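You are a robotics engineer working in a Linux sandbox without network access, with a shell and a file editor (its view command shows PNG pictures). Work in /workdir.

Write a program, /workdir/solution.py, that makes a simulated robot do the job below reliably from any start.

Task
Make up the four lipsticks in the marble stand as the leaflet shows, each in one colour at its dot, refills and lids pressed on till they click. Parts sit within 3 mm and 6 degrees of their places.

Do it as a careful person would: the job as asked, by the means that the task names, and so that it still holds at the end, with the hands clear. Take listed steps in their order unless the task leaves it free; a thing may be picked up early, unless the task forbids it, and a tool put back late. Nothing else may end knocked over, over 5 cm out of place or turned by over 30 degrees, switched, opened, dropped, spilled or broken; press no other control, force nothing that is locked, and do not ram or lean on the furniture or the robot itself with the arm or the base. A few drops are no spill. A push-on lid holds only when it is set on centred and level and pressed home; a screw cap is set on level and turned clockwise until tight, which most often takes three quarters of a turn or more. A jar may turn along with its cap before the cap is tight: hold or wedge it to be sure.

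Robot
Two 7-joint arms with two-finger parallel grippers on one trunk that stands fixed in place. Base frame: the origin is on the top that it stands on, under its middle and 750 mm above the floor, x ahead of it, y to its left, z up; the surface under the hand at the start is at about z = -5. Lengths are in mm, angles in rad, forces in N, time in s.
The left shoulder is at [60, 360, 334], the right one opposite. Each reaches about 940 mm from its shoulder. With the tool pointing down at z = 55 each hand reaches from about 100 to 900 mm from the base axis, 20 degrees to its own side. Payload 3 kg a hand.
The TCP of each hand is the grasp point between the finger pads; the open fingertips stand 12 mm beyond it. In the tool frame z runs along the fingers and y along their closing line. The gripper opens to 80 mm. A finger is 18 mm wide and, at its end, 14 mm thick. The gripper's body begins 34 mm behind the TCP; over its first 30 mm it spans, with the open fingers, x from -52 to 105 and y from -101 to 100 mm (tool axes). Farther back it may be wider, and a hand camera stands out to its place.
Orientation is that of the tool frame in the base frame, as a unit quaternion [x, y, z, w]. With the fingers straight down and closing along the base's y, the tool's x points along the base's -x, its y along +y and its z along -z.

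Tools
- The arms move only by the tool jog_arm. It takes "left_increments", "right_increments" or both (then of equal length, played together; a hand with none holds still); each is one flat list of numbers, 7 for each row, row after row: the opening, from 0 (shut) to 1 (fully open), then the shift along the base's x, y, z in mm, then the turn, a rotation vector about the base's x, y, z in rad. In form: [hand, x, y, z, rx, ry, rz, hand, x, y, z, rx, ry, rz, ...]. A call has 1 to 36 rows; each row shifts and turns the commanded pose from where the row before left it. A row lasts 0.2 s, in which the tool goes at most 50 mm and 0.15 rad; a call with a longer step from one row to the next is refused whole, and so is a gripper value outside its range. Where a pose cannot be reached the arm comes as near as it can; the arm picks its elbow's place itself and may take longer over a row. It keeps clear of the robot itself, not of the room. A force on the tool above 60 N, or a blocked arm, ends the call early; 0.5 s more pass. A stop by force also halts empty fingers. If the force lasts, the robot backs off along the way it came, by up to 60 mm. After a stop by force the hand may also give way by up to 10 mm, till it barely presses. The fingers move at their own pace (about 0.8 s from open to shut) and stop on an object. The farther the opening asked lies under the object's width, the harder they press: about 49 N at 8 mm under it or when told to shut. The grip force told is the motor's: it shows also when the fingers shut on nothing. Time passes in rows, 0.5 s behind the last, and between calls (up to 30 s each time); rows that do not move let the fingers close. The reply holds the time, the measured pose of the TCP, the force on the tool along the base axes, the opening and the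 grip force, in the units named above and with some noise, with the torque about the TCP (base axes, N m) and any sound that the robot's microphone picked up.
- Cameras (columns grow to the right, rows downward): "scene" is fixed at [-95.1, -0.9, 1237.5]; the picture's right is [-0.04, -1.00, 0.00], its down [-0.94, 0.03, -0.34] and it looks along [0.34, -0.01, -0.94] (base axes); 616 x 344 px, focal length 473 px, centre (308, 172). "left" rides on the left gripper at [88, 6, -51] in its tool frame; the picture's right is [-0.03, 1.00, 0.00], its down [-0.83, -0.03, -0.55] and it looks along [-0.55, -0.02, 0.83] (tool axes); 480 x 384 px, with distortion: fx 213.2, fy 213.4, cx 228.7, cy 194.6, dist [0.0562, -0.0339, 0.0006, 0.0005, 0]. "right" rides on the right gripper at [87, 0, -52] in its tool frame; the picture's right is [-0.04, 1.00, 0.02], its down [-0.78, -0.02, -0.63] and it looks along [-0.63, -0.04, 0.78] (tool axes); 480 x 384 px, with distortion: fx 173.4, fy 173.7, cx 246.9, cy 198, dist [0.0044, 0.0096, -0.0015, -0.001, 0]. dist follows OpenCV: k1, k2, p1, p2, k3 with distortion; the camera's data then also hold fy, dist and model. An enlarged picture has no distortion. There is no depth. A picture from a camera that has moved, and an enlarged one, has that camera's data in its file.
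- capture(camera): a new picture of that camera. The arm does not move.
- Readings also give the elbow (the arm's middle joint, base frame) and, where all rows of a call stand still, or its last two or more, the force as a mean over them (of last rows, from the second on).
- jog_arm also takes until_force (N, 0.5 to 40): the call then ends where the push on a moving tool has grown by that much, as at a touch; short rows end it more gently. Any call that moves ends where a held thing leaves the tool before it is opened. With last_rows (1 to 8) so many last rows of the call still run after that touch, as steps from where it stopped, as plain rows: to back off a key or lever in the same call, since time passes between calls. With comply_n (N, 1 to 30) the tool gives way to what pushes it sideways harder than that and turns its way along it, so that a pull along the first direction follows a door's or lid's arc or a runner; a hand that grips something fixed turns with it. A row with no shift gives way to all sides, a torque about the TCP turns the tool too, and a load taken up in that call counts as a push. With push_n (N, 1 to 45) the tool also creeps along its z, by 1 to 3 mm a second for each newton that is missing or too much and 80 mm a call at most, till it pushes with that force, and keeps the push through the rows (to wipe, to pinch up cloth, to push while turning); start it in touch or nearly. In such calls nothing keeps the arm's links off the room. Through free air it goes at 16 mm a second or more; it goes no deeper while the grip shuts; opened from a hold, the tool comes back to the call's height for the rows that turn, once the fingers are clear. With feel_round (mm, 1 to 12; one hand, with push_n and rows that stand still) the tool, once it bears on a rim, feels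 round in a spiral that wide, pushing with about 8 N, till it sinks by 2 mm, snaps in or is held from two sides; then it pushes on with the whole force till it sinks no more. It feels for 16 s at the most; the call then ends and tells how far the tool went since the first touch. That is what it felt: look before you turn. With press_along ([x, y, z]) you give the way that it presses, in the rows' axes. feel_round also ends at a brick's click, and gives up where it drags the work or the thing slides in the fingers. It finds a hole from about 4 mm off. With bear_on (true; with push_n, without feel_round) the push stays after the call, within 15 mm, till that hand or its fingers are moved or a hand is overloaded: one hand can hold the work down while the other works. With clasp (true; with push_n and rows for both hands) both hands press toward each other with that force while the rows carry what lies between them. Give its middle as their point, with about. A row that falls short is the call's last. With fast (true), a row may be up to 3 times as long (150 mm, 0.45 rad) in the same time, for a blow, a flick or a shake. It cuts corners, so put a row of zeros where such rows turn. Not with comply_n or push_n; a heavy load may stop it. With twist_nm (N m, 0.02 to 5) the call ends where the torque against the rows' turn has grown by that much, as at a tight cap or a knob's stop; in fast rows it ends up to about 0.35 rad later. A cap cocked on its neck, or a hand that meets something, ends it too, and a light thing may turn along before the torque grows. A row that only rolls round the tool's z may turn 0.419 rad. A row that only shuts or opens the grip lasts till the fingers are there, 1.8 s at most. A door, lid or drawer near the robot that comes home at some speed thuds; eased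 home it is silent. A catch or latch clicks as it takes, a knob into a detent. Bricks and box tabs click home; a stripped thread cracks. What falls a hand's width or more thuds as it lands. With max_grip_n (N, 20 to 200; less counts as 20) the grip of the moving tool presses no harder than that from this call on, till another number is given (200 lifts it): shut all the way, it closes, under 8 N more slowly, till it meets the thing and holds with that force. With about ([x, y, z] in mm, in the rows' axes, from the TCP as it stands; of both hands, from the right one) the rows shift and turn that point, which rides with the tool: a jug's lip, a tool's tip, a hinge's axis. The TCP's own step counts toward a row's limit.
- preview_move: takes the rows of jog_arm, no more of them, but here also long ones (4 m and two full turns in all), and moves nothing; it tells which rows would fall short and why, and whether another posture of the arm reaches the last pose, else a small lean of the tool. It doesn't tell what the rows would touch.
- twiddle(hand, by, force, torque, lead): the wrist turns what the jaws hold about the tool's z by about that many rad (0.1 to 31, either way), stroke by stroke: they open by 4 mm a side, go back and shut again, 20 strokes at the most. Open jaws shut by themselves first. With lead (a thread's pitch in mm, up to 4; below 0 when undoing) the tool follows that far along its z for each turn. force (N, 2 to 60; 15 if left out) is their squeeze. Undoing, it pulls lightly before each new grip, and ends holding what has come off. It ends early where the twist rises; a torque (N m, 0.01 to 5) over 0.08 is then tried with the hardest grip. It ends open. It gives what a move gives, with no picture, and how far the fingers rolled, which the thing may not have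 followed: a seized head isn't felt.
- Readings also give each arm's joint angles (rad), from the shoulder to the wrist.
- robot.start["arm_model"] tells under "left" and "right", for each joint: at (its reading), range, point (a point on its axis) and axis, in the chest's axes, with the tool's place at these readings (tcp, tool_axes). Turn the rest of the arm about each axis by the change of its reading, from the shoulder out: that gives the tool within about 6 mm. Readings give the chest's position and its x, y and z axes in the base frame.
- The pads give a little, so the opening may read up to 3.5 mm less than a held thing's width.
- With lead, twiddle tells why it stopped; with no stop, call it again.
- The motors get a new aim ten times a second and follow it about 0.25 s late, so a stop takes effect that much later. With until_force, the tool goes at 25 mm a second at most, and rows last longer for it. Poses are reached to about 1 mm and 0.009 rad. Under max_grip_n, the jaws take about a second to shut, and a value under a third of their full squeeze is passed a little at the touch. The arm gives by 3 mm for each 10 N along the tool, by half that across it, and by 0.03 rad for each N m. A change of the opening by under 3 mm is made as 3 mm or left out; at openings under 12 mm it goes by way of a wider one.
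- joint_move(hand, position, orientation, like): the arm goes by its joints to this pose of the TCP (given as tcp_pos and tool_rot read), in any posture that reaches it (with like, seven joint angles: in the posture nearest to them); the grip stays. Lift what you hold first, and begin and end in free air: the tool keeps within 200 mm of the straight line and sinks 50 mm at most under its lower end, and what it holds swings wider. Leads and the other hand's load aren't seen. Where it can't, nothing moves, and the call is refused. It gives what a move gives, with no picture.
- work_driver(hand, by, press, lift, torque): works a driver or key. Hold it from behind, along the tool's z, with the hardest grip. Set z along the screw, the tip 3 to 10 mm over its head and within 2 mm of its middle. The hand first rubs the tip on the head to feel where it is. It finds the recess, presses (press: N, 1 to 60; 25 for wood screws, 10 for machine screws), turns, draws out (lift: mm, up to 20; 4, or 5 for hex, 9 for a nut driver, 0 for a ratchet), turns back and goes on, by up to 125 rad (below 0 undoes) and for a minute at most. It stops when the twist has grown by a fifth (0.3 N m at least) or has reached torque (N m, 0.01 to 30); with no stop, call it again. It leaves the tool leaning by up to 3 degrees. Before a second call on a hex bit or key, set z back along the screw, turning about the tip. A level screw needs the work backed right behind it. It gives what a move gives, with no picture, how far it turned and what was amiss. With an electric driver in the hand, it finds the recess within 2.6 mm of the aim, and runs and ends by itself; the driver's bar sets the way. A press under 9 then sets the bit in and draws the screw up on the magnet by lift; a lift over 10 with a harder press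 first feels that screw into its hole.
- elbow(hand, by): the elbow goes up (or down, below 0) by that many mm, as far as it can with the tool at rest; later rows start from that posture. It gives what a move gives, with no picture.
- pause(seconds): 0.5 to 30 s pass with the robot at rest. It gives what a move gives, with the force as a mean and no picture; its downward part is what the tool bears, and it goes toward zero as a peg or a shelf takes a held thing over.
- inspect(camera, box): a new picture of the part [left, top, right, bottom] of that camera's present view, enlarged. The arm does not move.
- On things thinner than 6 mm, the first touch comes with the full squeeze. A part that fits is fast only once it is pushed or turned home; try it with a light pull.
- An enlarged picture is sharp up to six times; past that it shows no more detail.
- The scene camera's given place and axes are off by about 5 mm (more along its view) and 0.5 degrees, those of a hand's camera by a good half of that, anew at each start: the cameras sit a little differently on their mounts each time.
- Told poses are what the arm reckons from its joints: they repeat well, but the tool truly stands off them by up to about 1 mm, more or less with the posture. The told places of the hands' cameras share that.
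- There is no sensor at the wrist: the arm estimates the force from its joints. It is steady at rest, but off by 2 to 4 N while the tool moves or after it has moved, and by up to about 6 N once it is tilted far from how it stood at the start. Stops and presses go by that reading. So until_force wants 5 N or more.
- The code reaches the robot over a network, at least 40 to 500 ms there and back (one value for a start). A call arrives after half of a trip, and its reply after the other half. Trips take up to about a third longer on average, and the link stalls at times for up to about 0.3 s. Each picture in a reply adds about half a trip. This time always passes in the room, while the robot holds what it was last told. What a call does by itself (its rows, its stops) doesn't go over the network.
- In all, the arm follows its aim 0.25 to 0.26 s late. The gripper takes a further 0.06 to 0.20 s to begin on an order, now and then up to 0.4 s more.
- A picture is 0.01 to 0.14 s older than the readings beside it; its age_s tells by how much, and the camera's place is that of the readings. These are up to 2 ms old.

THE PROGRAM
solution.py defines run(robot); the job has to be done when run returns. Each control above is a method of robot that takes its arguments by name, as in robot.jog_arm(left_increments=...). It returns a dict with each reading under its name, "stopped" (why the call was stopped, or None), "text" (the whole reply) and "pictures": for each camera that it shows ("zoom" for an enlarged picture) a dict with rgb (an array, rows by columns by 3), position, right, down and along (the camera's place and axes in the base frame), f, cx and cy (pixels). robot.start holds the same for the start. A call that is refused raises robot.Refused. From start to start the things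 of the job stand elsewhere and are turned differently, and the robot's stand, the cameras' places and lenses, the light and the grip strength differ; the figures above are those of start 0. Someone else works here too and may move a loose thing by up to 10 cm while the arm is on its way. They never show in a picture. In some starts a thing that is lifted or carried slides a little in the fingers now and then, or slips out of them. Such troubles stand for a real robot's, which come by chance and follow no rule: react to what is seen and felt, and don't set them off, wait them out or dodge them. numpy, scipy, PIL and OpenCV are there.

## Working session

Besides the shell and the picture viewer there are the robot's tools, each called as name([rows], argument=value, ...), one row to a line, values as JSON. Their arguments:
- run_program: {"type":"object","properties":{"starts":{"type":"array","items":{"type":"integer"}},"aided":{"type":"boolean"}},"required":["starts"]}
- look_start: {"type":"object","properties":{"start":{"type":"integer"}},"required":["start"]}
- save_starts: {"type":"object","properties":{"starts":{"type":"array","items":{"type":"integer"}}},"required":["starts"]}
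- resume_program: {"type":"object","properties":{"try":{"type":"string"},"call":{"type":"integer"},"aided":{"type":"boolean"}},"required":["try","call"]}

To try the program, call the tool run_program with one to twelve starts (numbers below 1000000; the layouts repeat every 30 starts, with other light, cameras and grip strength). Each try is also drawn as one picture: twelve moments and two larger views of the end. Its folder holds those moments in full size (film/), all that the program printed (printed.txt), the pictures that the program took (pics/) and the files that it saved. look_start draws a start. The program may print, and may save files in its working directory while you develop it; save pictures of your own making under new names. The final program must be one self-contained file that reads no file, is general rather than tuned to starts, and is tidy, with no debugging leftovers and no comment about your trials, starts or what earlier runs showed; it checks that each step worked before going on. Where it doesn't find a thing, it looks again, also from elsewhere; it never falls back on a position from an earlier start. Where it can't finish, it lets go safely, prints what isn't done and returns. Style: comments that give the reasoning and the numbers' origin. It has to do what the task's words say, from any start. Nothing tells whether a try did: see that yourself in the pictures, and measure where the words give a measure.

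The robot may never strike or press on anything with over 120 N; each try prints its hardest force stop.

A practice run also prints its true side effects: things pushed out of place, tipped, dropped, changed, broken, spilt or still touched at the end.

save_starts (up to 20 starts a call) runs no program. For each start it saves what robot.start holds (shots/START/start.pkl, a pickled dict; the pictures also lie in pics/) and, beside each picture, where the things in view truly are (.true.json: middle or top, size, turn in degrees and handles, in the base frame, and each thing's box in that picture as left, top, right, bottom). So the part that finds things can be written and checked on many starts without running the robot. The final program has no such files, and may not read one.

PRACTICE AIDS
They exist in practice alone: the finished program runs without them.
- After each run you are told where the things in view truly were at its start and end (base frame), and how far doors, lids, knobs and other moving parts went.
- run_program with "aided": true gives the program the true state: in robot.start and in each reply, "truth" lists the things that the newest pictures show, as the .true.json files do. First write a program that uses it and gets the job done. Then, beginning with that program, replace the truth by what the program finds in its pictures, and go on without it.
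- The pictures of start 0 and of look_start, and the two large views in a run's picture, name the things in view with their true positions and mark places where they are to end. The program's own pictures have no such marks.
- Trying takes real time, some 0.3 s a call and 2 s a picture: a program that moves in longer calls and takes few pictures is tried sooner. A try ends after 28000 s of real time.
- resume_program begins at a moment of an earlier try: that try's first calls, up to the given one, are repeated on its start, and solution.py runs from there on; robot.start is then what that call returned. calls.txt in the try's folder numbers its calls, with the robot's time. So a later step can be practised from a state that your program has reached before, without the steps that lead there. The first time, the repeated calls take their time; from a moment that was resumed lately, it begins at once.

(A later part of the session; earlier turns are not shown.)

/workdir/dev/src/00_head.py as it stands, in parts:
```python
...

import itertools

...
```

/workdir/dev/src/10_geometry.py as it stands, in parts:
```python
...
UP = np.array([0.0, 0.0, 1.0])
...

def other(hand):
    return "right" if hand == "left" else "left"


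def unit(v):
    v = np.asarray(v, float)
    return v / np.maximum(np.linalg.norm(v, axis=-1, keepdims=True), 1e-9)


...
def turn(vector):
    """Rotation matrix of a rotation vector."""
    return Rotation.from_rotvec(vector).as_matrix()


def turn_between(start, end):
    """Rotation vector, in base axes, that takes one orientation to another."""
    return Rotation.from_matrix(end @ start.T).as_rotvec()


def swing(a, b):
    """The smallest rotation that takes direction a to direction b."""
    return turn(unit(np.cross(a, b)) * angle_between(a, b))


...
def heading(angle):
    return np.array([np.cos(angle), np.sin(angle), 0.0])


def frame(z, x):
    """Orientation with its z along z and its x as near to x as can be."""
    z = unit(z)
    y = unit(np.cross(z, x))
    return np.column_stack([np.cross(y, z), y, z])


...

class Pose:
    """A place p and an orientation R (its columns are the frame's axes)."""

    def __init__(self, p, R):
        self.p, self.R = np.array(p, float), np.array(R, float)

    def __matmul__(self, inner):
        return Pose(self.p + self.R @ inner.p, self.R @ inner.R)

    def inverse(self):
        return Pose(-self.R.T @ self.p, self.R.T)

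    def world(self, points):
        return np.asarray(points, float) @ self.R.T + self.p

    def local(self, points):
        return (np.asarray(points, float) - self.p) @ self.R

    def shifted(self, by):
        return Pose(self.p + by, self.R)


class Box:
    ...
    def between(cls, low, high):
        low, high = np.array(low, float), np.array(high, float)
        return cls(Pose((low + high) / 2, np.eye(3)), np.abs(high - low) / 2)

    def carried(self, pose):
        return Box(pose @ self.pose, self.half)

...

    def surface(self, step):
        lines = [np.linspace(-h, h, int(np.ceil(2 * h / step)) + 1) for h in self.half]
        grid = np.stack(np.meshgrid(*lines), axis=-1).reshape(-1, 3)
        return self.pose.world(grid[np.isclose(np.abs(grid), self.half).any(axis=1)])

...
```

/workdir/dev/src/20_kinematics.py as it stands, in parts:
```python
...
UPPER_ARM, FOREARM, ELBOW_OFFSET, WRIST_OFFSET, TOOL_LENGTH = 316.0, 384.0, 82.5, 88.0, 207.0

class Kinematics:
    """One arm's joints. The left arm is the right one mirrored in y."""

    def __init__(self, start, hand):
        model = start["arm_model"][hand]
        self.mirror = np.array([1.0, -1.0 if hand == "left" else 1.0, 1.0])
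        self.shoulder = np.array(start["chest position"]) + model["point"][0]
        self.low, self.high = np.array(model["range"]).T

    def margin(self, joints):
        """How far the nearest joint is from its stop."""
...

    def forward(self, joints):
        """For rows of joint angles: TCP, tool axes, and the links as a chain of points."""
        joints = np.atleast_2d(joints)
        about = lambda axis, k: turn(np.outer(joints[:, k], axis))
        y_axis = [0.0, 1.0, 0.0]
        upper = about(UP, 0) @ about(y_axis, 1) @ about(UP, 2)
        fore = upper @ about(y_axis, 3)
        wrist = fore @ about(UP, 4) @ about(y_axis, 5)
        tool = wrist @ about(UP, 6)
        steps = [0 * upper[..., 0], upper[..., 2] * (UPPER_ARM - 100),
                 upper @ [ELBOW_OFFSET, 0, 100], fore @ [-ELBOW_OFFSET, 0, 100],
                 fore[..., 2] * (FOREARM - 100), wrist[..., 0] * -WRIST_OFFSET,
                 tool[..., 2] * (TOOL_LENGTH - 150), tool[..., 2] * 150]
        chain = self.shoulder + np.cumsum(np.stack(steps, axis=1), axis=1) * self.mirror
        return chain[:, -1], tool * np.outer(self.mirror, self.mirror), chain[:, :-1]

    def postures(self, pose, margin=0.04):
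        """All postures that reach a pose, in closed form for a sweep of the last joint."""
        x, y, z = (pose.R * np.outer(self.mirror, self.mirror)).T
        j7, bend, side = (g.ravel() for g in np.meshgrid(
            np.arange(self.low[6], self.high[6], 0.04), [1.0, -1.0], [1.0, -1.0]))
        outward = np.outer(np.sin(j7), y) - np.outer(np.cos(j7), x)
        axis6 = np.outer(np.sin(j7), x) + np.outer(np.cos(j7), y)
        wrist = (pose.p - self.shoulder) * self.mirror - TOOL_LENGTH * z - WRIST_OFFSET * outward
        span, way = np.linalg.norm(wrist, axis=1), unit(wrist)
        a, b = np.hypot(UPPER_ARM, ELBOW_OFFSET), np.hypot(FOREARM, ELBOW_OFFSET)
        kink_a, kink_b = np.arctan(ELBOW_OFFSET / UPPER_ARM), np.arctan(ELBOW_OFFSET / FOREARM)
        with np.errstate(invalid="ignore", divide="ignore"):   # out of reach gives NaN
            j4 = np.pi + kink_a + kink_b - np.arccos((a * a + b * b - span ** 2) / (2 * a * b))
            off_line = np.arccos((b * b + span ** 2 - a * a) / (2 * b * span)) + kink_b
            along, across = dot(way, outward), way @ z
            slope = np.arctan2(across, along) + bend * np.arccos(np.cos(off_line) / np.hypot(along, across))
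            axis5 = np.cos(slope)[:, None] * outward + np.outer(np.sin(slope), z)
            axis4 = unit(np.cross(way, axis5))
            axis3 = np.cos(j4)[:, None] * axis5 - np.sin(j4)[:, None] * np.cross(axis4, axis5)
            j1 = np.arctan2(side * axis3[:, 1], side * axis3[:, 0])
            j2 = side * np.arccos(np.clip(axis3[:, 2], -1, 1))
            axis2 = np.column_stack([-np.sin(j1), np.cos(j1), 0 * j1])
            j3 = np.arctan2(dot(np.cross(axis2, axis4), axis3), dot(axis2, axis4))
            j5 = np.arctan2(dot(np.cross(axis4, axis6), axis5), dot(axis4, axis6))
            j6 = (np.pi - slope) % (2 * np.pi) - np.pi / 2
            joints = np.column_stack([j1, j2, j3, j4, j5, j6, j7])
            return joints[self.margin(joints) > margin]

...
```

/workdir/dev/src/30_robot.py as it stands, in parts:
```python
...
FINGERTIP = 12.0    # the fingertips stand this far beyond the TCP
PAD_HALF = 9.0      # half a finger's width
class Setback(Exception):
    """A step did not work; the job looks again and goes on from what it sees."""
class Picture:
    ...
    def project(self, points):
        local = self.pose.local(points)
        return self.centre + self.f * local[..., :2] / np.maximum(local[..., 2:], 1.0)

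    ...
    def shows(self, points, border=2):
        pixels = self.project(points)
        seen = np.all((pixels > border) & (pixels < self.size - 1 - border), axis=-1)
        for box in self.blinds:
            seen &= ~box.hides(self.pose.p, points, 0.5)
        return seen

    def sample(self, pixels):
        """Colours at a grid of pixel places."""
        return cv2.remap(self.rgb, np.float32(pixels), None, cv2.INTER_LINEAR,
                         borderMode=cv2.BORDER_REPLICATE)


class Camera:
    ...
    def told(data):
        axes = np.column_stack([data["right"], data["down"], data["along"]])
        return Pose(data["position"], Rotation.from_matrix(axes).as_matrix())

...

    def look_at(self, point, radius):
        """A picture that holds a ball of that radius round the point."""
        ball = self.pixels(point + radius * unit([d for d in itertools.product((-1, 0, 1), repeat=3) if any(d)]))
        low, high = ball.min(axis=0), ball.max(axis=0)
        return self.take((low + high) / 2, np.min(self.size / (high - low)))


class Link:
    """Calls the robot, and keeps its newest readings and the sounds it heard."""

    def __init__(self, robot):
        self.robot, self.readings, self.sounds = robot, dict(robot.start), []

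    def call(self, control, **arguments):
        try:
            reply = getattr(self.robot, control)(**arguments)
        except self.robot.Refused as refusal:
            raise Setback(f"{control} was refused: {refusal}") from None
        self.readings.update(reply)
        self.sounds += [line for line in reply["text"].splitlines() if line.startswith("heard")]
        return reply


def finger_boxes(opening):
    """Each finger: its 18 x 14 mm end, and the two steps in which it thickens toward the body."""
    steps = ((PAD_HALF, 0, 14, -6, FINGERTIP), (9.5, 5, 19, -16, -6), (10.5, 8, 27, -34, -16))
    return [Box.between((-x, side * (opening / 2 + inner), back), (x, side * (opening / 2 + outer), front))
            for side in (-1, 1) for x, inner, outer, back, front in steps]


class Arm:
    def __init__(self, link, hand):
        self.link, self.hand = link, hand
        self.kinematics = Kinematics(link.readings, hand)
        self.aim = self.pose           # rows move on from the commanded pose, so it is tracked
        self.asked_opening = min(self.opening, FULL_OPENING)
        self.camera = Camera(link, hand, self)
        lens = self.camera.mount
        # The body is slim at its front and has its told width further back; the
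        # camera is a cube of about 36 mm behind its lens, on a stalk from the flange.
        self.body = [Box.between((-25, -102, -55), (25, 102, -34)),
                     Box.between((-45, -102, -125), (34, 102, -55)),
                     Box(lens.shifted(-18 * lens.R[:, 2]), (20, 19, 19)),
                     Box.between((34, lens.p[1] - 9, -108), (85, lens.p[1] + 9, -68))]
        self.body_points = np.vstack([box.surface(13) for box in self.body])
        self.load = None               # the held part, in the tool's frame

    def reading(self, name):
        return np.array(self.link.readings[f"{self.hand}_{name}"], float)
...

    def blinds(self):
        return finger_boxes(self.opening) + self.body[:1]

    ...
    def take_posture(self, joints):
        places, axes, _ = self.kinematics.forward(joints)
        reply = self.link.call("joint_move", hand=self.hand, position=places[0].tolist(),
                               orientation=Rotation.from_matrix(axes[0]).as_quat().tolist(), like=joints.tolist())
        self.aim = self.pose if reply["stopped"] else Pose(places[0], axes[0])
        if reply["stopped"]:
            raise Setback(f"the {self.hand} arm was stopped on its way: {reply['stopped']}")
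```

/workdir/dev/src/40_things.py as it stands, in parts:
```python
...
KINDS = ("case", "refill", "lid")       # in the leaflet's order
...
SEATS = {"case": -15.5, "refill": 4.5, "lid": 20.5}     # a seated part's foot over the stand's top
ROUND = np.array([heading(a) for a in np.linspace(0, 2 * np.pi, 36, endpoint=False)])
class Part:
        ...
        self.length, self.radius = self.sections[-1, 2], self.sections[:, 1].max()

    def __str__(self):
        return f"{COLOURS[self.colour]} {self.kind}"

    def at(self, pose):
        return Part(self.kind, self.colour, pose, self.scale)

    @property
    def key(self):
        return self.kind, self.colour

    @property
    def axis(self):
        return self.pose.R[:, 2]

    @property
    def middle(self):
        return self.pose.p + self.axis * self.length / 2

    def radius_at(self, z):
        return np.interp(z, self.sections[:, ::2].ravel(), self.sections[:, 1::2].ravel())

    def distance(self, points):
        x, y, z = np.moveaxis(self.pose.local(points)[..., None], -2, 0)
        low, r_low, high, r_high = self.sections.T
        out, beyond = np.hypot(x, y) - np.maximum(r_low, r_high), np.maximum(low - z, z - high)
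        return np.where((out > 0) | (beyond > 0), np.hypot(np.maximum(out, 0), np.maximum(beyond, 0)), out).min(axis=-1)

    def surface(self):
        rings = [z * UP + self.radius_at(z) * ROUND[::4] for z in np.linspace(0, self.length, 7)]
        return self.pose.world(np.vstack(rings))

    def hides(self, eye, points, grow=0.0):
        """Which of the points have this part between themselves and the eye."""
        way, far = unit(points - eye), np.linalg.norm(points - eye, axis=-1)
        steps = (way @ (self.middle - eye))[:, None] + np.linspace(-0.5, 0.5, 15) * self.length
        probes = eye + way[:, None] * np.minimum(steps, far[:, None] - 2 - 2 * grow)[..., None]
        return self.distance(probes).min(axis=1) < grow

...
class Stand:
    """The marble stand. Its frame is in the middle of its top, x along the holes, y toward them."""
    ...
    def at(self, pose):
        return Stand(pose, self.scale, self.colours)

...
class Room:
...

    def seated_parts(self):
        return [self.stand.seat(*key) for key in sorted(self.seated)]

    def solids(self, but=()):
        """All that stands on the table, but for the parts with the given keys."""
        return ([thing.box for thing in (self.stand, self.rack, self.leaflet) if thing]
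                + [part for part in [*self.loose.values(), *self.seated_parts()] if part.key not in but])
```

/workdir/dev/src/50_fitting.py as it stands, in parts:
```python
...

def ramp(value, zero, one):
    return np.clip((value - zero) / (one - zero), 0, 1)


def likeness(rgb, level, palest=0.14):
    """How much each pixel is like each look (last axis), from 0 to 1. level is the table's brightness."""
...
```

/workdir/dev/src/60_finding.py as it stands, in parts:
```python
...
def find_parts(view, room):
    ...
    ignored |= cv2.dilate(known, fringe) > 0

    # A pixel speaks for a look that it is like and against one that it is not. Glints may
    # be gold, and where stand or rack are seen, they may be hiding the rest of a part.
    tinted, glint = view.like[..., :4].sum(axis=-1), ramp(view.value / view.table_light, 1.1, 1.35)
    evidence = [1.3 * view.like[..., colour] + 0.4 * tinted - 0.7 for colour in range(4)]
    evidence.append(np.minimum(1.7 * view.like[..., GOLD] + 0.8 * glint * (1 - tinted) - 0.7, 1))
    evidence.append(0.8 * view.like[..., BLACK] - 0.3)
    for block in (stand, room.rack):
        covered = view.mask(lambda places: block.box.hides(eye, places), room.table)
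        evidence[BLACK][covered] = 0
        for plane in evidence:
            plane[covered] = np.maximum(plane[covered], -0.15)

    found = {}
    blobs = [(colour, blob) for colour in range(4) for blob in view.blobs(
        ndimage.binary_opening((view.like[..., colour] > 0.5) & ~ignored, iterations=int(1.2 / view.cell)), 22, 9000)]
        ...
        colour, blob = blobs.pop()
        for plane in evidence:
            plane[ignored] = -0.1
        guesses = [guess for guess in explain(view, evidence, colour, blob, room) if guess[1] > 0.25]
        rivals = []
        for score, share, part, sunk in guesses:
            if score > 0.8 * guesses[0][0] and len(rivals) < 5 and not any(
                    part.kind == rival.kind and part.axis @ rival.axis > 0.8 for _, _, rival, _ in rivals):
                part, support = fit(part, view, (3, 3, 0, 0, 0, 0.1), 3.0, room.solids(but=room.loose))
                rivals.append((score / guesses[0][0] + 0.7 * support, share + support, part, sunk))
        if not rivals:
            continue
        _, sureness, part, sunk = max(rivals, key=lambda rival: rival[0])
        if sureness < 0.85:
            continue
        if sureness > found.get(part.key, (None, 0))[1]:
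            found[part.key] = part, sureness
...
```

View /workdir/runs/013_start24/film.png

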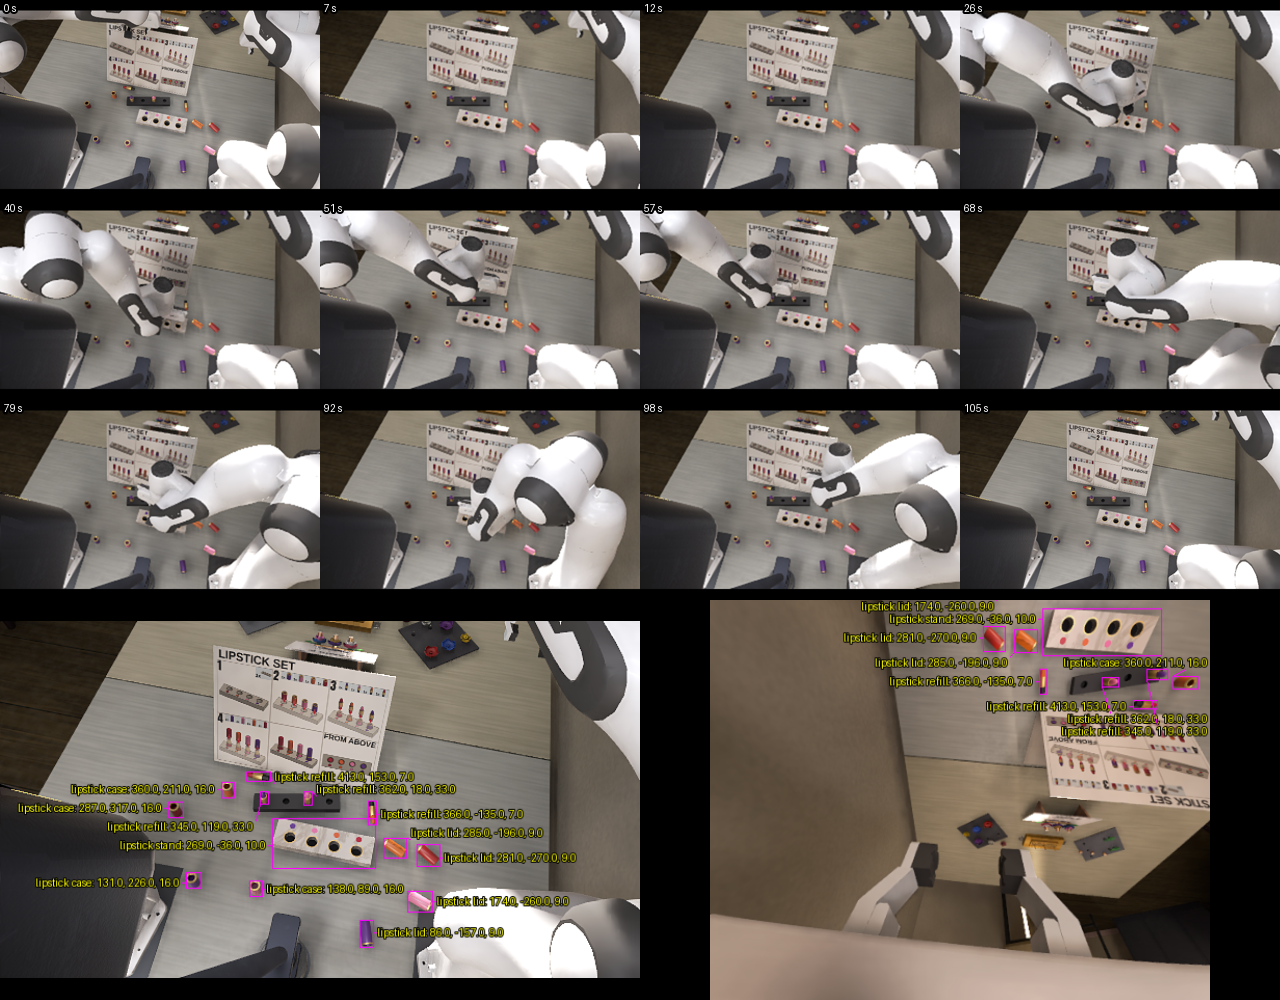

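```bash
cd /workdir/dev && python3 - <<'EOF'
p='src/10_geometry.py'; s=open(p).read()
s=s.replace('''def other(hand):
    return "right" if hand == "left" else "left"


''','')
s=s.replace('''    def surface(self, step):
        lines =''','''    def edges(self, step=1e6):
        """Points along the edges; with no step, the corners."""
        lines =''').replace("self.half).any(axis=1)])","self.half).sum(axis=1) >= 2])")
s=s.replace('''class Pose:''','''def ball(middle, radius):
    return middle + radius * unit([way for way in itertools.product((-1, 0, 1), repeat=3) if any(way)])


def ramp(value, zero, one):
    return np.clip((value - zero) / (one - zero), 0, 1)


class Pose:''')
open(p,'w').write(s)
p='src/50_fitting.py'; s=open(p).read()
s=s.replace('''def ramp(value, zero, one):
    return np.clip((value - zero) / (one - zero), 0, 1)


''','')
s+='''

def scene_correction(told, seen, stand):
    """The correction of the scene camera's pose that puts the stand it saw where the stand is."""
    marks = np.vstack([Stand.HOLES, Stand.DOTS])
    rays = unit(told.local(seen.pose.world(marks * seen.scale)))

    def misses(x):
        before_lens = (told @ Pose(x[:3], turn(x[3:]))).local(stand.pose.world(marks * stand.scale))
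        # It is told to about 5 mm, more along its view, and 0.5 degrees.
        return np.concatenate([np.cross(before_lens, rays).ravel() / 0.3, x / [5, 5, 10, 0.009, 0.009, 0.009]])

    x = least_squares(misses, np.zeros(6), x_scale="jac").x
    return Pose(x[:3], turn(x[3:]))
'''
open(p,'w').write(s)
p='src/20_kinematics.py'; s=open(p).read()
a=s.index('    def forward'); b=s.index('    def postures')
s=s[:a]+'''    def forward(self, joints):
        """For rows of joint angles: the TCP, the tool's axes and the middles of the links' balls."""
        joints = np.atleast_2d(joints)
        turns = [turn(np.outer(joints[:, k], [0.0, 1.0, 0.0] if k % 2 else UP)) for k in range(7)]
        post, _, upper, fore, _, wrist, tool = itertools.accumulate(turns, np.matmul)
        elbow = upper @ [ELBOW_OFFSET, 0, UPPER_ARM]
        carpus = elbow + fore @ [-ELBOW_OFFSET, 0, FOREARM]
        flange = carpus + wrist @ [-WRIST_OFFSET, 0, 0]
        links = {"post": (0, post), "upper": (0, upper), "fore": (elbow, fore),
                 "wrist": (carpus, fore @ turns[4]), "tool": (flange, tool)}
        balls = np.stack([links[link][0] + links[link][1] @ place for link, place, _ in BALLS], axis=1)
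        return (self.shoulder + (flange + tool[..., 2] * TOOL_LENGTH) * self.mirror,
                tool * np.outer(self.mirror, self.mirror), self.shoulder + balls * self.mirror)

'''+s[b:]
s=s.replace('''

class Kinematics:''','''
# Balls that cover the links, as they look in the pictures: (link, place on it, radius).
BALLS = [("post", (0, 0, -305), 92), ("post", (0, 0, -225), 80), ("post", (0, 0, -140), 68),
         ("post", (0, -65, 0), 70), ("post", (0, 65, 0), 70), ("upper", (0, 0, 115), 68),
         ("upper", (0, 0, 220), 65), ("fore", (0, -50, 0), 65), ("fore", (0, 50, 0), 65),
         ("fore", (-82, 0, 95), 65), ("wrist", (0, 10, -195), 62), ("wrist", (0, 65, -95), 50),
         ("wrist", (0, 70, 0), 62), ("wrist", (0, 0, 0), 58), ("tool", (0, 0, -30), 54), ("tool", (0, 0, 50), 52)]
BALL_RADII = np.array([radius for _, _, radius in BALLS], float)


class Kinematics:''',1)
open(p,'w').write(s)

p='src/30_robot.py'; s=open(p).read()
a=s.index('    def look_at'); b=s.index('class Link')
s=s[:a]+'''    def look_at(self, *groups):
        """The closest picture that holds all these groups of points."""
        pixels = np.clip(self.pixels(np.vstack(groups)), 0, self.size)
        low, high = pixels.min(axis=0), pixels.max(axis=0)
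        return self.take((low + high) / 2, np.min(self.size / (high - low + 1)))

    def tiles(self, places, detail):
        """Overlapping pictures of the places, at about detail mm a pixel."""
        zoom = np.clip(np.linalg.norm(places.mean(axis=0) - self.pose.p) / self.lens["f"] / detail, 1, 6)
        pixels, span = self.pixels(places), self.size / zoom
        low, high = np.clip([pixels.min(axis=0), pixels.max(axis=0)], 0, self.size)
        counts = np.maximum(np.ceil((high - low - span) / (0.94 * span)), 0).astype(int) + 1
        middles = itertools.product(*map(np.linspace, low + span / 2, high - span / 2, counts))
        return [self.take(middle, zoom) for middle in middles if (np.abs(pixels - middle) < span / 2).all(axis=1).any()]

    def balance(self, pictures, places, tint=(1.0, 1.0, 1.0)):
        """Take the colour cast out of these and all later pictures, by places of a known tint."""
        seen = np.vstack([picture.sample(picture.project(places[None]))[0][picture.shows(places)] for picture in pictures])
        if len(seen):
            cast = (np.median(seen, axis=0) + 1) / tint
            self.gain *= cast.mean() / cast
            for picture in pictures:
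                picture.rgb *= cast.mean() / cast


'''+s[b:]
s=s.replace("Box.between((-45, -102, -125)","Box.between((-45, -102, -145)")
s=s.replace("box.surface(13) for box in self.body","box.edges(12) for box in self.body")
s=s.replace('''        self.load = None               # the held part, in the tool's frame
''','''        self.load = None               # the held part, in the tool's frame
        self.load_width = 0.0
''')
s=s.replace('''    def blinds(self):''','''    @property
    def held(self):
        """The held part where it is in the room."""
        return self.load.at(self.pose @ self.load.pose)

    def grips(self, width):
        """The pads give, so the opening reads up to 3.5 mm under a held thing's width."""
        return -5.0 < self.opening - width < 1.5

    def blinds(self):''')
open(p,'w').write(s)
p='src/60_finding.py'; s=open(p).read()
s=s.replace("for block in (stand, room.rack):","for block in filter(None, (stand, room.rack)):")
open(p,'w').write(s)
EOF
cat > src/70_planning.py <<'EOF'


# ------------------------------------------------------ reaching and travelling

# The robot's own fixed parts: the head's foot, bracket and mast, and the arms' base plates.
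TRUNK = [Box.between((-55, -52, -20), (50, 52, 110)), Box.between((-60, -28, 90), (80, 28, 145)),
         Box.between((-100, -28, 140), (14, 28, 1000)),
         Box.between((-60, 258, -20), (162, 455, 0)), Box.between((-60, -455, -20), (162, -258, 0))]
TRAVEL_GAP = 12.0     # kept from everything in moves by the joints
TRAVEL_FLOOR = 45.0   # with that gap, it clears an upright lid that was put down unseen


def least(distances, count):
    """For each of count poses, the smallest of all its distances."""
    return np.min([np.full(count, 200.0)] + [d.reshape(count, -1).min(axis=1) for d in distances if d.size], axis=0)


class Hand:
    """The shape of a gripper at some opening, with what it holds, at a row of poses."""

    def __init__(self, arm, places, axes, opening, load=None):
        self.places, self.axes = np.reshape(places, (-1, 3)), np.reshape(axes, (-1, 3, 3))
        self.fingers, self.body = finger_boxes(opening), arm.body
        tips = np.vstack([finger_points(round(opening))] + ([load.surface()] if load else []))
        # The body's shape is known less well than the fingers', so it gets 3 mm more room.
        self.extra = np.repeat([0.0, 3.0], [len(tips), len(arm.body_points)])
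        self.points = np.vstack([tips, arm.body_points]) @ self.axes.transpose(0, 2, 1) + self.places[:, None]

    def gap(self, boxes, points=np.zeros((0, 3)), radii=0.0):
        """Per pose, the free room between the hand and some boxes and points (or balls)."""
        local = (points - self.places[:, None]) @ self.axes
        return least([box.distance(self.points) - self.extra for box in boxes if box.distance(self.places).min() < 220]
                     + [box.distance(local) - radii for box in self.fingers]
                     + [box.distance(local) - radii - 3.0 for box in self.body], len(self.places))

    def gap_to(self, other):
        """The same, to another hand at one pose."""
        pose = Pose(other.places[0], other.axes[0])
        boxes = [box.carried(pose) for box in other.fingers + other.body]
        return self.gap(boxes, np.vstack([box.edges() for box in boxes]))

    def lowest(self):
        return (self.points[..., 2] - self.extra).min(axis=1)


@functools.lru_cache(maxsize=None)
def finger_points(opening):
    return np.vstack([box.edges(4) for box in finger_boxes(opening)])


def downward(place, yaw):
    """The tool pointing down, its camera looking toward that yaw."""
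    return Pose(place, frame(-UP, -heading(yaw)))


def backed(pose, distance):
    return pose.shifted(-distance * pose.R[:, 2])


class Mover:
    """Finds postures and ways for the arms that keep clear of the room and of each other."""

    def __init__(self, arms, room):
        self.arms, self.room = arms, room
        self.chance = np.random.default_rng(0)

    def partner(self, arm):
        return next(other for other in self.arms if other is not arm)

    def fixtures(self):
        return TRUNK + self.room.blocks() + ([self.room.wall()] if self.room.leaflet else [])

    def room_gap(self, hand, but=()):
        points = np.vstack([box.edges() for box in self.fixtures()] + [part.surface() for part in self.room.parts(but)])
        near = np.linalg.norm(points - hand.places[:, None], axis=-1).min(axis=0) < 170
        return hand.gap(self.fixtures(), points[near])

    def robot_gap(self, arm, joints, opening, load=None, partner_joints=None):
        """Per posture, the room left to the robot's other parts, and between the links and the room."""
        partner = self.partner(arm)
        places, axes, balls = arm.kinematics.forward(joints)
        place, axis, (others,) = partner.kinematics.forward(partner.joints if partner_joints is None else partner_joints)
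        hand, other = Hand(arm, places, axes, opening, load), Hand(partner, place, axis, partner.opening)
        radii = BALL_RADII + 8   # the balls are rough
        boxes = self.fixtures() + [box.carried(Pose(place[0], axis[0])) for box in partner.body]
        gaps = [hand.gap_to(other), hand.gap([], others, radii), hand.gap([], balls[:, :7], radii[:7]),
                np.linalg.norm(balls[:, :, None] - others, axis=-1) - radii[:, None] - BALL_RADII,
                np.linalg.norm(balls[:, 11:, None] - balls[:, None, :5], axis=-1) - radii[11:, None] - BALL_RADII[:5],
                balls[:, 6:, 2] - radii[6:] - self.room.table - TRAVEL_FLOOR]
        gaps += [box.distance(balls[:, 6:]) - radii[6:] for box in boxes]
        return least(gaps, len(places))

    def reach(self, arm, poses, opening, partner_joints=None, limit=np.inf):
        """The best posture for the first pose from which straight moves lead to the others, and its cost."""
        postures = [arm.kinematics.postures(pose) for pose in poses]
        if not all(map(len, postures)):
            return None, np.inf
        first = postures[0]
        chain = [later[np.argmin(np.linalg.norm(first[:, None] - later, axis=-1), axis=1)] for later in postures]
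        jump = np.max([np.abs(later - first).max(axis=1) for later in chain], axis=0)
        costs = (np.max([arm.kinematics.strain(later) for later in chain], axis=0) + 10 * ramp(jump, 0.4, 0.9)
                 + 0.05 * np.abs(first - arm.joints).sum(axis=1))
        for k in np.argsort(costs)[:60:3]:
            if costs[k] > min(limit, 9.0):
                break
            if self.robot_gap(arm, np.array([later[k] for later in chain]), opening, None, partner_joints).min() > 2:
                return first[k], costs[k]
        return None, np.inf

    def way_is_clear(self, arm, start, goal):
        joints = np.linspace(start, goal, int(np.abs(goal - start).max() / 0.06) + 3)
        places, axes, balls = arm.kinematics.forward(joints)
        hand = Hand(arm, places, axes, arm.opening, arm.load)
        # Until the leaflet has been found, the hands keep above its greatest height.
        floor = self.room.table + (TRAVEL_FLOOR if self.room.leaflet else 320)
        gaps = np.min([self.room_gap(hand), self.robot_gap(arm, joints, arm.opening, arm.load),
                       hand.lowest() - floor], axis=0)
        if self.partner(arm).load:
            gaps = np.minimum(gaps, hand.gap([], self.partner(arm).held.surface()))
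        # Next to a tight end of the way, the gap need only grow with the distance from it.
        needed = [gaps[end] - 1.5 + 0.06 * np.linalg.norm(hand.points - hand.points[end], axis=-1).max(axis=1)
                  for end in (0, -1)]
        return np.all(gaps >= np.minimum(TRAVEL_GAP, np.min(needed, axis=0))), gaps[-1]

    def raised(self, arm, joints, lift):
        places, axes, _ = arm.kinematics.forward(joints)
        postures = arm.kinematics.postures(Pose(places[0] + lift * UP, axes[0]))
        return min(postures, key=lambda posture: np.linalg.norm(posture - joints), default=joints)

    def detours(self, arm, goal):
        """Lists of postures to pass through, the simplest first."""
        yield []
        for lift in (50, 130, 280):
            ends = [self.raised(arm, joints, lift) for joints in (arm.joints, goal)]
            yield from (ends[1:], ends[:1], ends)
        for attempt in range(60):
            ends = [self.raised(arm, joints, self.chance.choice((0, 60, 150))) for joints in (arm.joints, goal)]
            share = self.chance.uniform(0, 1)
            middle = share * self.parked(arm) + (1 - share) * np.mean(ends, axis=0) + self.chance.normal(0, 0.01 * attempt, 7)
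            yield [ends[0], np.clip(middle, arm.kinematics.low + 0.15, arm.kinematics.high - 0.15), ends[1]]

    def travel(self, arm, goal):
        for detour in self.detours(arm, goal):
            legs = [(a, b) for a, b in zip([arm.joints, *detour], [*detour, goal]) if np.abs(a - b).max() > 0.004]
            checks = ((self.way_is_clear(arm, a, b), b is goal) for a, b in legs)
            if all(clear and (last or gap > 2) for (clear, gap), last in checks):
                break
        else:
            raise Setback(f"the {arm.hand} arm finds no clear way")
        for start, end in legs:
            # joint_move keeps the tool near a straight line, so a wide arc is given to it in pieces.
            places = arm.kinematics.forward(np.linspace(start, end, 9))[0]
            bulge = np.linalg.norm(places - np.linspace(places[0], places[-1], 9), axis=1).max()
            for joints in np.linspace(start, end, int(np.sqrt(bulge / 35)) + 2)[1:]:
                arm.take_posture(joints)

    @staticmethod
    def parked(arm):
        """High up before its own shoulder: out of the scene camera's view of the table and of the other arm's way."""
        postures = arm.kinematics.postures(downward([430, 0.9 * arm.kinematics.shoulder[1], 520], 0))
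        return postures[np.argmin(arm.kinematics.strain(postures))]

    def park(self, *arms):
        for arm in arms:
            if np.abs(arm.joints - self.parked(arm)).max() > 0.1:
                self.travel(arm, self.parked(arm))

    def choose(self, options, but=()):
        """The cheapest option that hand and arm have room for, or None.

        Sets its posture, for the first of its poses, and the widest of its openings that fits.
        """
        best, best_cost = None, np.inf
        rests = {arm: self.parked(self.partner(arm)) for arm in self.arms}
        for option in sorted(options, key=lambda option: option.cost):
            if option.cost + 0.3 > best_cost:
                break
            places, axes = [pose.p for pose in option.poses], [pose.R for pose in option.poses]
            rooms = []
            for play in option.plays:
                hand = Hand(option.arm, places, axes, option.width + 2 * play)
                gap = self.room_gap(hand, but).min() if hand.lowest().min() > self.room.table + 1 else -1
                rooms.append((min(gap, play), play))
                if gap >= play - 1 or gap < -8:
                    break
            gap, play = max(rooms)
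            cost = option.cost + 5 * ramp(gap, 5, 0) ** 2
            if gap < 1.0 or cost > best_cost:
                continue
            option.opening = option.width + 2 * play
            option.posture, effort = self.reach(option.arm, option.poses, option.opening, rests[option.arm], best_cost - cost)
            cost += effort
            if cost < best_cost and option.sequel:
                cost += option.sequel()
            if cost < best_cost:
                best, best_cost = option, cost
        if best:
            best.cost = best_cost
        return best

    def go(self, option):
        self.park(self.partner(option.arm))
        self.travel(option.arm, option.posture)


@dataclasses.dataclass
class Option:
    """One way of doing something with a hand: the poses it passes in straight moves, and its price."""

    arm: Arm
    poses: list
    cost: float = 0.0
    width: float = 0.0          # of what is between the fingers
    plays: tuple = (20.0,)      # room beside it on either side, the most wanted first
    sequel: object = None       # a function that prices what has to follow
    squeeze: float = 200.0
    opening: float = None
    posture: np.ndarray = None
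EOF
cat > src/75_grasps.py <<'EOF'


# ------------------------------------------------------ ways to hold and place

HOVER = 60.0       # a look is taken from this far before a grip
TIP_GAP = 2.5      # between the fingertips and what a part lies on
YAWS = np.radians(np.arange(0, 360, 15))
PLAYS = (7.0, 4.5, 3.0, 2.0)
LEANS = np.radians([0, 12, -12, 24, -24])


def top_grip_height(part):
    """Where the TCP is on a part held from its top: the fingertips stay 5 mm clear of what it goes into."""
    sleeve_foot = (SEATS["lid"] - SEATS["refill"]) * part.scale
    return {"case": part.length - 2, "refill": sleeve_foot + 5 + FINGERTIP, "lid": part.length - 6}[part.kind]


def top_grip(part, roll):
    return part.pose @ downward(UP * top_grip_height(part), roll)


def held_by_top(load):
    """Held so that it can be put in: foot first, with the fingertips well back from the foot."""
    return load.axis[2] > 0.85 and load.pose.local(np.zeros(3))[2] > top_grip_height(load) - (4, 4, 9)[KINDS.index(load.kind)]


def hidden_share(arm, pose, points, screens):
    eye = (pose @ arm.camera.mount).p
    return np.any([screen.hides(eye, points) for screen in screens if screen.distance(points).min() < 100]
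                  + [np.zeros(len(points), bool)], axis=0).mean()


def standing_grips(part):
    """Grips from above on a standing part: (pose, width, cost, squeeze)."""
    upright = part.axis[2] > 0
    place = part.pose.world(UP * (top_grip_height(part) if upright else 1.0))
    for yaw, lean in itertools.product(YAWS, LEANS):
        axes = frame(-part.axis if upright else part.axis, heading(yaw)) @ turn([0, lean, 0])
        yield Pose(place + 6 * abs(lean) * UP, axes), 2 * part.radius, 6 * abs(lean), 200


def lying_grips(part):
    """The same for a lying part: across its foot, across its middle, or from end to end."""
    floor = part.surface()[:, 2].min()
    down = frame(part.axis, -UP)[:, 0]

    def lowered(place, axes, width):
        """The pose with the place between the pads and the fingertips off the floor, if there is one."""
        lowest = (finger_points(round(width + 10)) @ axes[2]).min() + place[2]
        depth = max((floor + TIP_GAP - lowest) / -axes[2, 2], 0)
        return [Pose(place - depth * axes[:, 2], axes)] if depth < FINGERTIP - 2.5 else []

    # At the foot, the pads leave a refill's sleeve and 25 mm of the others free for the second hand.
    free_from = (SEATS["lid"] - SEATS["refill"]) * part.scale if part.kind == "refill" else part.length - 25
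    for side, lean, roll in itertools.product((-1, 1), LEANS, np.radians([0, 7, -7, 13, -13])):
        axes = turn(part.axis * roll) @ frame(down, side * part.axis) @ turn([0, lean, 0])
        for height in (min(free_from - PAD_HALF - 2.5 - 8 * abs(lean), 8.0), 0.48 * part.length):
            width = 2 * part.radius_at(height + 4)
            for pose in lowered(part.pose.world(UP * height), axes, width):
                yield pose, width, 4 * abs(lean) + 10 * abs(roll) + 0.3 * (side > 0) + 3 * (height > 10), 200
    # Where no finger fits beside a part, it is taken by its ends, with the lightest grip for the bullet's sake.
    for side, lean, aside in itertools.product((-1, 1), LEANS, (0, 2.5, -2.5, 4.5, -4.5)):
        axes = frame(down, side * np.cross(part.axis, down)) @ turn([0, lean, 0])
        for pose in lowered(part.middle + aside * axes[:, 0], axes, part.length):
            yield pose, part.length, 10 + 4 * abs(lean) + 0.4 * abs(aside), 20


class Planner:
    """Chooses grips, handovers and places."""

    def __init__(self, mover):
        self.mover, self.room = mover, mover.room
        self.spurned = []   # poses at which something went wrong; others are preferred from then on

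    def grudge(self, pose):
        return 2.5 * sum(np.linalg.norm(pose.p - bad.p) < 15 and np.linalg.norm(turn_between(pose.R, bad.R)) < 0.6
                         for bad in self.spurned)

    def view(self, place, heights, arms=None, yaws=YAWS):
        """A pose from which a hand's camera sees the place in the middle of its picture."""
        options = []
        for arm, (rank, height), yaw in itertools.product(arms or self.mover.arms, enumerate(heights), yaws):
            lens = arm.camera.mount.p
            # 30 degrees off the vertical, the parts show their sides and their gold does not glare.
            back = (height - lens[2]) * np.tan(np.radians(30)) - lens[0]
            options.append(Option(arm, [downward(place + height * UP - back * heading(yaw), yaw)], 0.7 * rank,
                                  plays=(arm.opening / 2,)))
        return self.mover.choose(options)

    def grasp(self, part):
        """Poses: for the look, the grip, and lifted."""
        screens, sequels = self.room.blocks() + self.room.parts([part.key]), {}

        def sequel(arm, pose, width):
            load = part.at(pose.inverse() @ part.pose)
            name = (arm, round(width), *np.round(load.axis, 1), round(load.pose.local(np.zeros(3))[2] / 3))
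            if name not in sequels:
                if held_by_top(load):
                    insertion = self.insertion(arm, load)
                    sequels[name] = min(0.5 * insertion.cost, 5) if insertion else 6
                else:
                    sequels[name] = 0 if self.handover_rolls(arm, load, width) else 4
            return sequels[name] + 4 * hidden_share(arm, backed(pose, HOVER), part.surface()[18::3], screens)

        grips = standing_grips(part) if abs(part.axis[2]) > 0.75 else lying_grips(part)
        return self.mover.choose([
            Option(arm, [backed(pose, HOVER), pose, pose.shifted(20 * UP), pose.shifted(75 * UP)], cost + self.grudge(pose),
                   width, PLAYS, functools.partial(sequel, arm, pose, width), squeeze)
            for pose, width, cost, squeeze in grips for arm in self.mover.arms], but=[part.key])

    def handover_rolls(self, giver, load, width):
        """The other hand's grips on the top of the load, in the giver's frame, that leave room between the hands."""
        grips = [top_grip(load.at(Pose(load.pose.p, frame(load.axis, [0, 1, 0]))), roll) for roll in YAWS[::2]]
        poses = [backed(grip, back) for grip in grips for back in (0, HOVER / 2, HOVER)]
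        taker = Hand(self.mover.partner(giver), [pose.p for pose in poses], [pose.R for pose in poses], 2 * load.radius + 6)
        gaps = taker.gap_to(Hand(giver, np.zeros(3), np.eye(3), width + 6)).reshape(-1, 3).min(axis=1)
        return [grip for grip, gap in zip(grips, gaps) if gap > 3.5] if abs(load.axis[1]) < 0.5 else []

    def handover(self, giver):
        """Postures for the giver and, a little before its grip, the taker; or None."""
        taker, load = self.mover.partner(giver), giver.load
        grips = self.handover_rolls(giver, load, giver.load_width)
        side = np.sign(taker.kinematics.shoulder[1])
        # The tool is to point down as far as the part's direction lets it; a coaxial one may roll freely.
        in_hand = [Pose(load.middle, frame(load.axis, down))
                   for down in ([UP] if abs(load.axis[2]) < 0.97 else ROUND[::9])]

        def strain(arm, pose):
            return arm.kinematics.strain(arm.kinematics.postures(pose)).min(initial=20)

        meetings = []
        # Low is preferred: a part that slips then does not roll far.
        for hold, x, y, z, yaw, rise in itertools.product(in_hand, (300, 380, 460), (-70, 70), (150, 220, 320),
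                                                          (-0.5, 0, 0.5), (0.0, 0.45, 0.8)):
            toward = np.cos(rise) * heading(side * np.pi / 2 + yaw) + np.sin(rise) * UP
            pose = Pose([x, y, self.room.table + z], frame(toward, -UP)) @ hold.inverse()
            cost = strain(giver, pose) + z / 150 + np.linalg.norm(pose.p - giver.pose.p) / 1000
            if cost < 7:
                meetings += [(cost + strain(taker, backed(pose @ grip, HOVER / 2)), pose, pose @ grip) for grip in grips]
        for cost, give, take in sorted(meetings, key=lambda meeting: meeting[0])[:400]:
            paths = {giver: [give, backed(give, 40)], taker: [backed(take, HOVER), take]}
            hands = [Hand(arm, [pose.p for pose in path], [pose.R for pose in path], 40) for arm, path in paths.items()]
            if any(min(self.mover.room_gap(hand).min(), hand.lowest().min() - self.room.table - TRAVEL_FLOOR) < 20
                   for hand in hands):
                continue
            giving = self.mover.reach(giver, paths[giver], giver.opening, self.mover.parked(taker), 5)[0]
            taking = None if giving is None else self.mover.reach(taker, paths[taker], 2 * load.radius + 6, giving, 5)[0]
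            if taking is not None:
                return giving, taking
        return None

    def mouth(self, part):
        """How far over its seat a part's foot is when it first meets the hole, the case or the bullet."""
        kind = KINDS.index(part.kind)
        below = self.room.stand.seat(KINDS[kind - 1], part.colour)
        top = below.pose.p[2] + below.length if kind else self.room.stand.pose.p[2]
        return top - self.room.stand.seat(*part.key).pose.p[2]

    def insertion(self, arm, load):
        """Poses: for the look from over the seat, half way, and home."""
        seat, others = self.room.stand.seat(*load.key), self.room.parts([load.key])
        tallest = max([self.room.table + TRAVEL_FLOOR + 5] + [part.pose.p[2] + part.length for part in self.room.seated_parts()])
        # From 22 mm up, the part does not hide the mouth from the camera.
        lift = max(self.mouth(load) + 22, tallest + 10 - seat.pose.p[2])
        marks = seat.pose.world(self.mouth(load) * UP / 2 + 15 * ROUND[::6])
        screens = [part for part in others if part.colour != load.colour]
        options = []
        for yaw in YAWS:
            home = setting_down(load, seat.pose.p, UP, downward(seat.pose.p, yaw).R)
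            above = home.shifted(lift * UP)
            options.append(Option(arm, [above, home.shifted(20 * UP), home],
                                  2 * hidden_share(arm, above, marks, screens) + self.grudge(home), 2 * load.radius, (5.0, 3.0)))
        return self.mover.choose(options, but=[load.key])

    def free_place(self, arm):
        """Poses over and at a place on the table with room all round the held part."""
        load, room = arm.load, self.room
        spots = np.array(list(itertools.product(range(180, 520, 20), range(-320, 321, 20), [room.table + 10])))
        free = np.min([solid.distance(spots) for solid in self.mover.fixtures() + room.parts()], axis=0)
        free = np.minimum(free, room.leaflet.box.distance(spots) - 45)
        costs = 6 * ramp(free, 75, 35) + np.linalg.norm(spots - arm.pose.p, axis=1) / 300 + 2 * ramp(spots[:, 0], 300, 150)
        options = []
        for k, yaw in itertools.product([k for k in np.argsort(costs)[:60:3] if free[k] > 35], YAWS[::2]):
            axes = downward(spots[k], yaw).R
            axis = axes @ load.axis
            axis = np.sign(axis[2]) * UP if abs(axis[2]) > 0.75 else unit(axis * [1, 1, 0])
            middle = [*spots[k, :2], room.table + (load.length / 2 if axis[2] else load.radius)]
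            pose = setting_down(load, middle - axis * load.length / 2, axis, axes)
            pose = pose.shifted(UP * max(room.table + 1.5 - Hand(arm, pose.p, pose.R, arm.load_width + 12).lowest()[0], 0))
            options.append(Option(arm, [pose.shifted(75 * UP), pose], costs[k], arm.load_width, (6.0,)))
        return self.mover.choose(options)


def setting_down(load, foot, axis, axes):
    """The tool pose, turned as little as may be from the axes, that gives a held part that foot and axis."""
    axes = swing(axes @ load.axis, axis) @ axes
    return Pose(foot - axes @ load.pose.p, axes)
EOF
python3 - <<'EOF'
p='src/40_things.py'; s=open(p).read()
a=s.index('    def solids')
s=s[:a]+'''    def parts(self, but=()):
        """Loose and seated parts, but for those with the given keys."""
        return [part for part in [*self.loose.values(), *self.seated_parts()] if part.key not in but]

    def blocks(self):
        return [thing.box for thing in (self.stand, self.rack, self.leaflet) if thing]
'''
s=s.replace('''    def seated_parts(self):''','''    def wall(self):
        """A wall runs along the table's right edge, a little beyond it."""
        return Box.between((635, -1500, -100), (900, 1000, 2000)).carried(self.leaflet.foot)

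    def seated_parts(self):''')
open(p,'w').write(s)
p='src/60_finding.py'; s=open(p).read()
s=s.replace("room.solids(but=room.loose)","room.blocks() + room.seated_parts()")
open(p,'w').write(s)
p='src/00_head.py'; s=open(p).read()
s=s.replace("import itertools","import dataclasses\nimport functools\nimport itertools")
open(p,'w').write(s)
EOF
```

```text
(no output)
```

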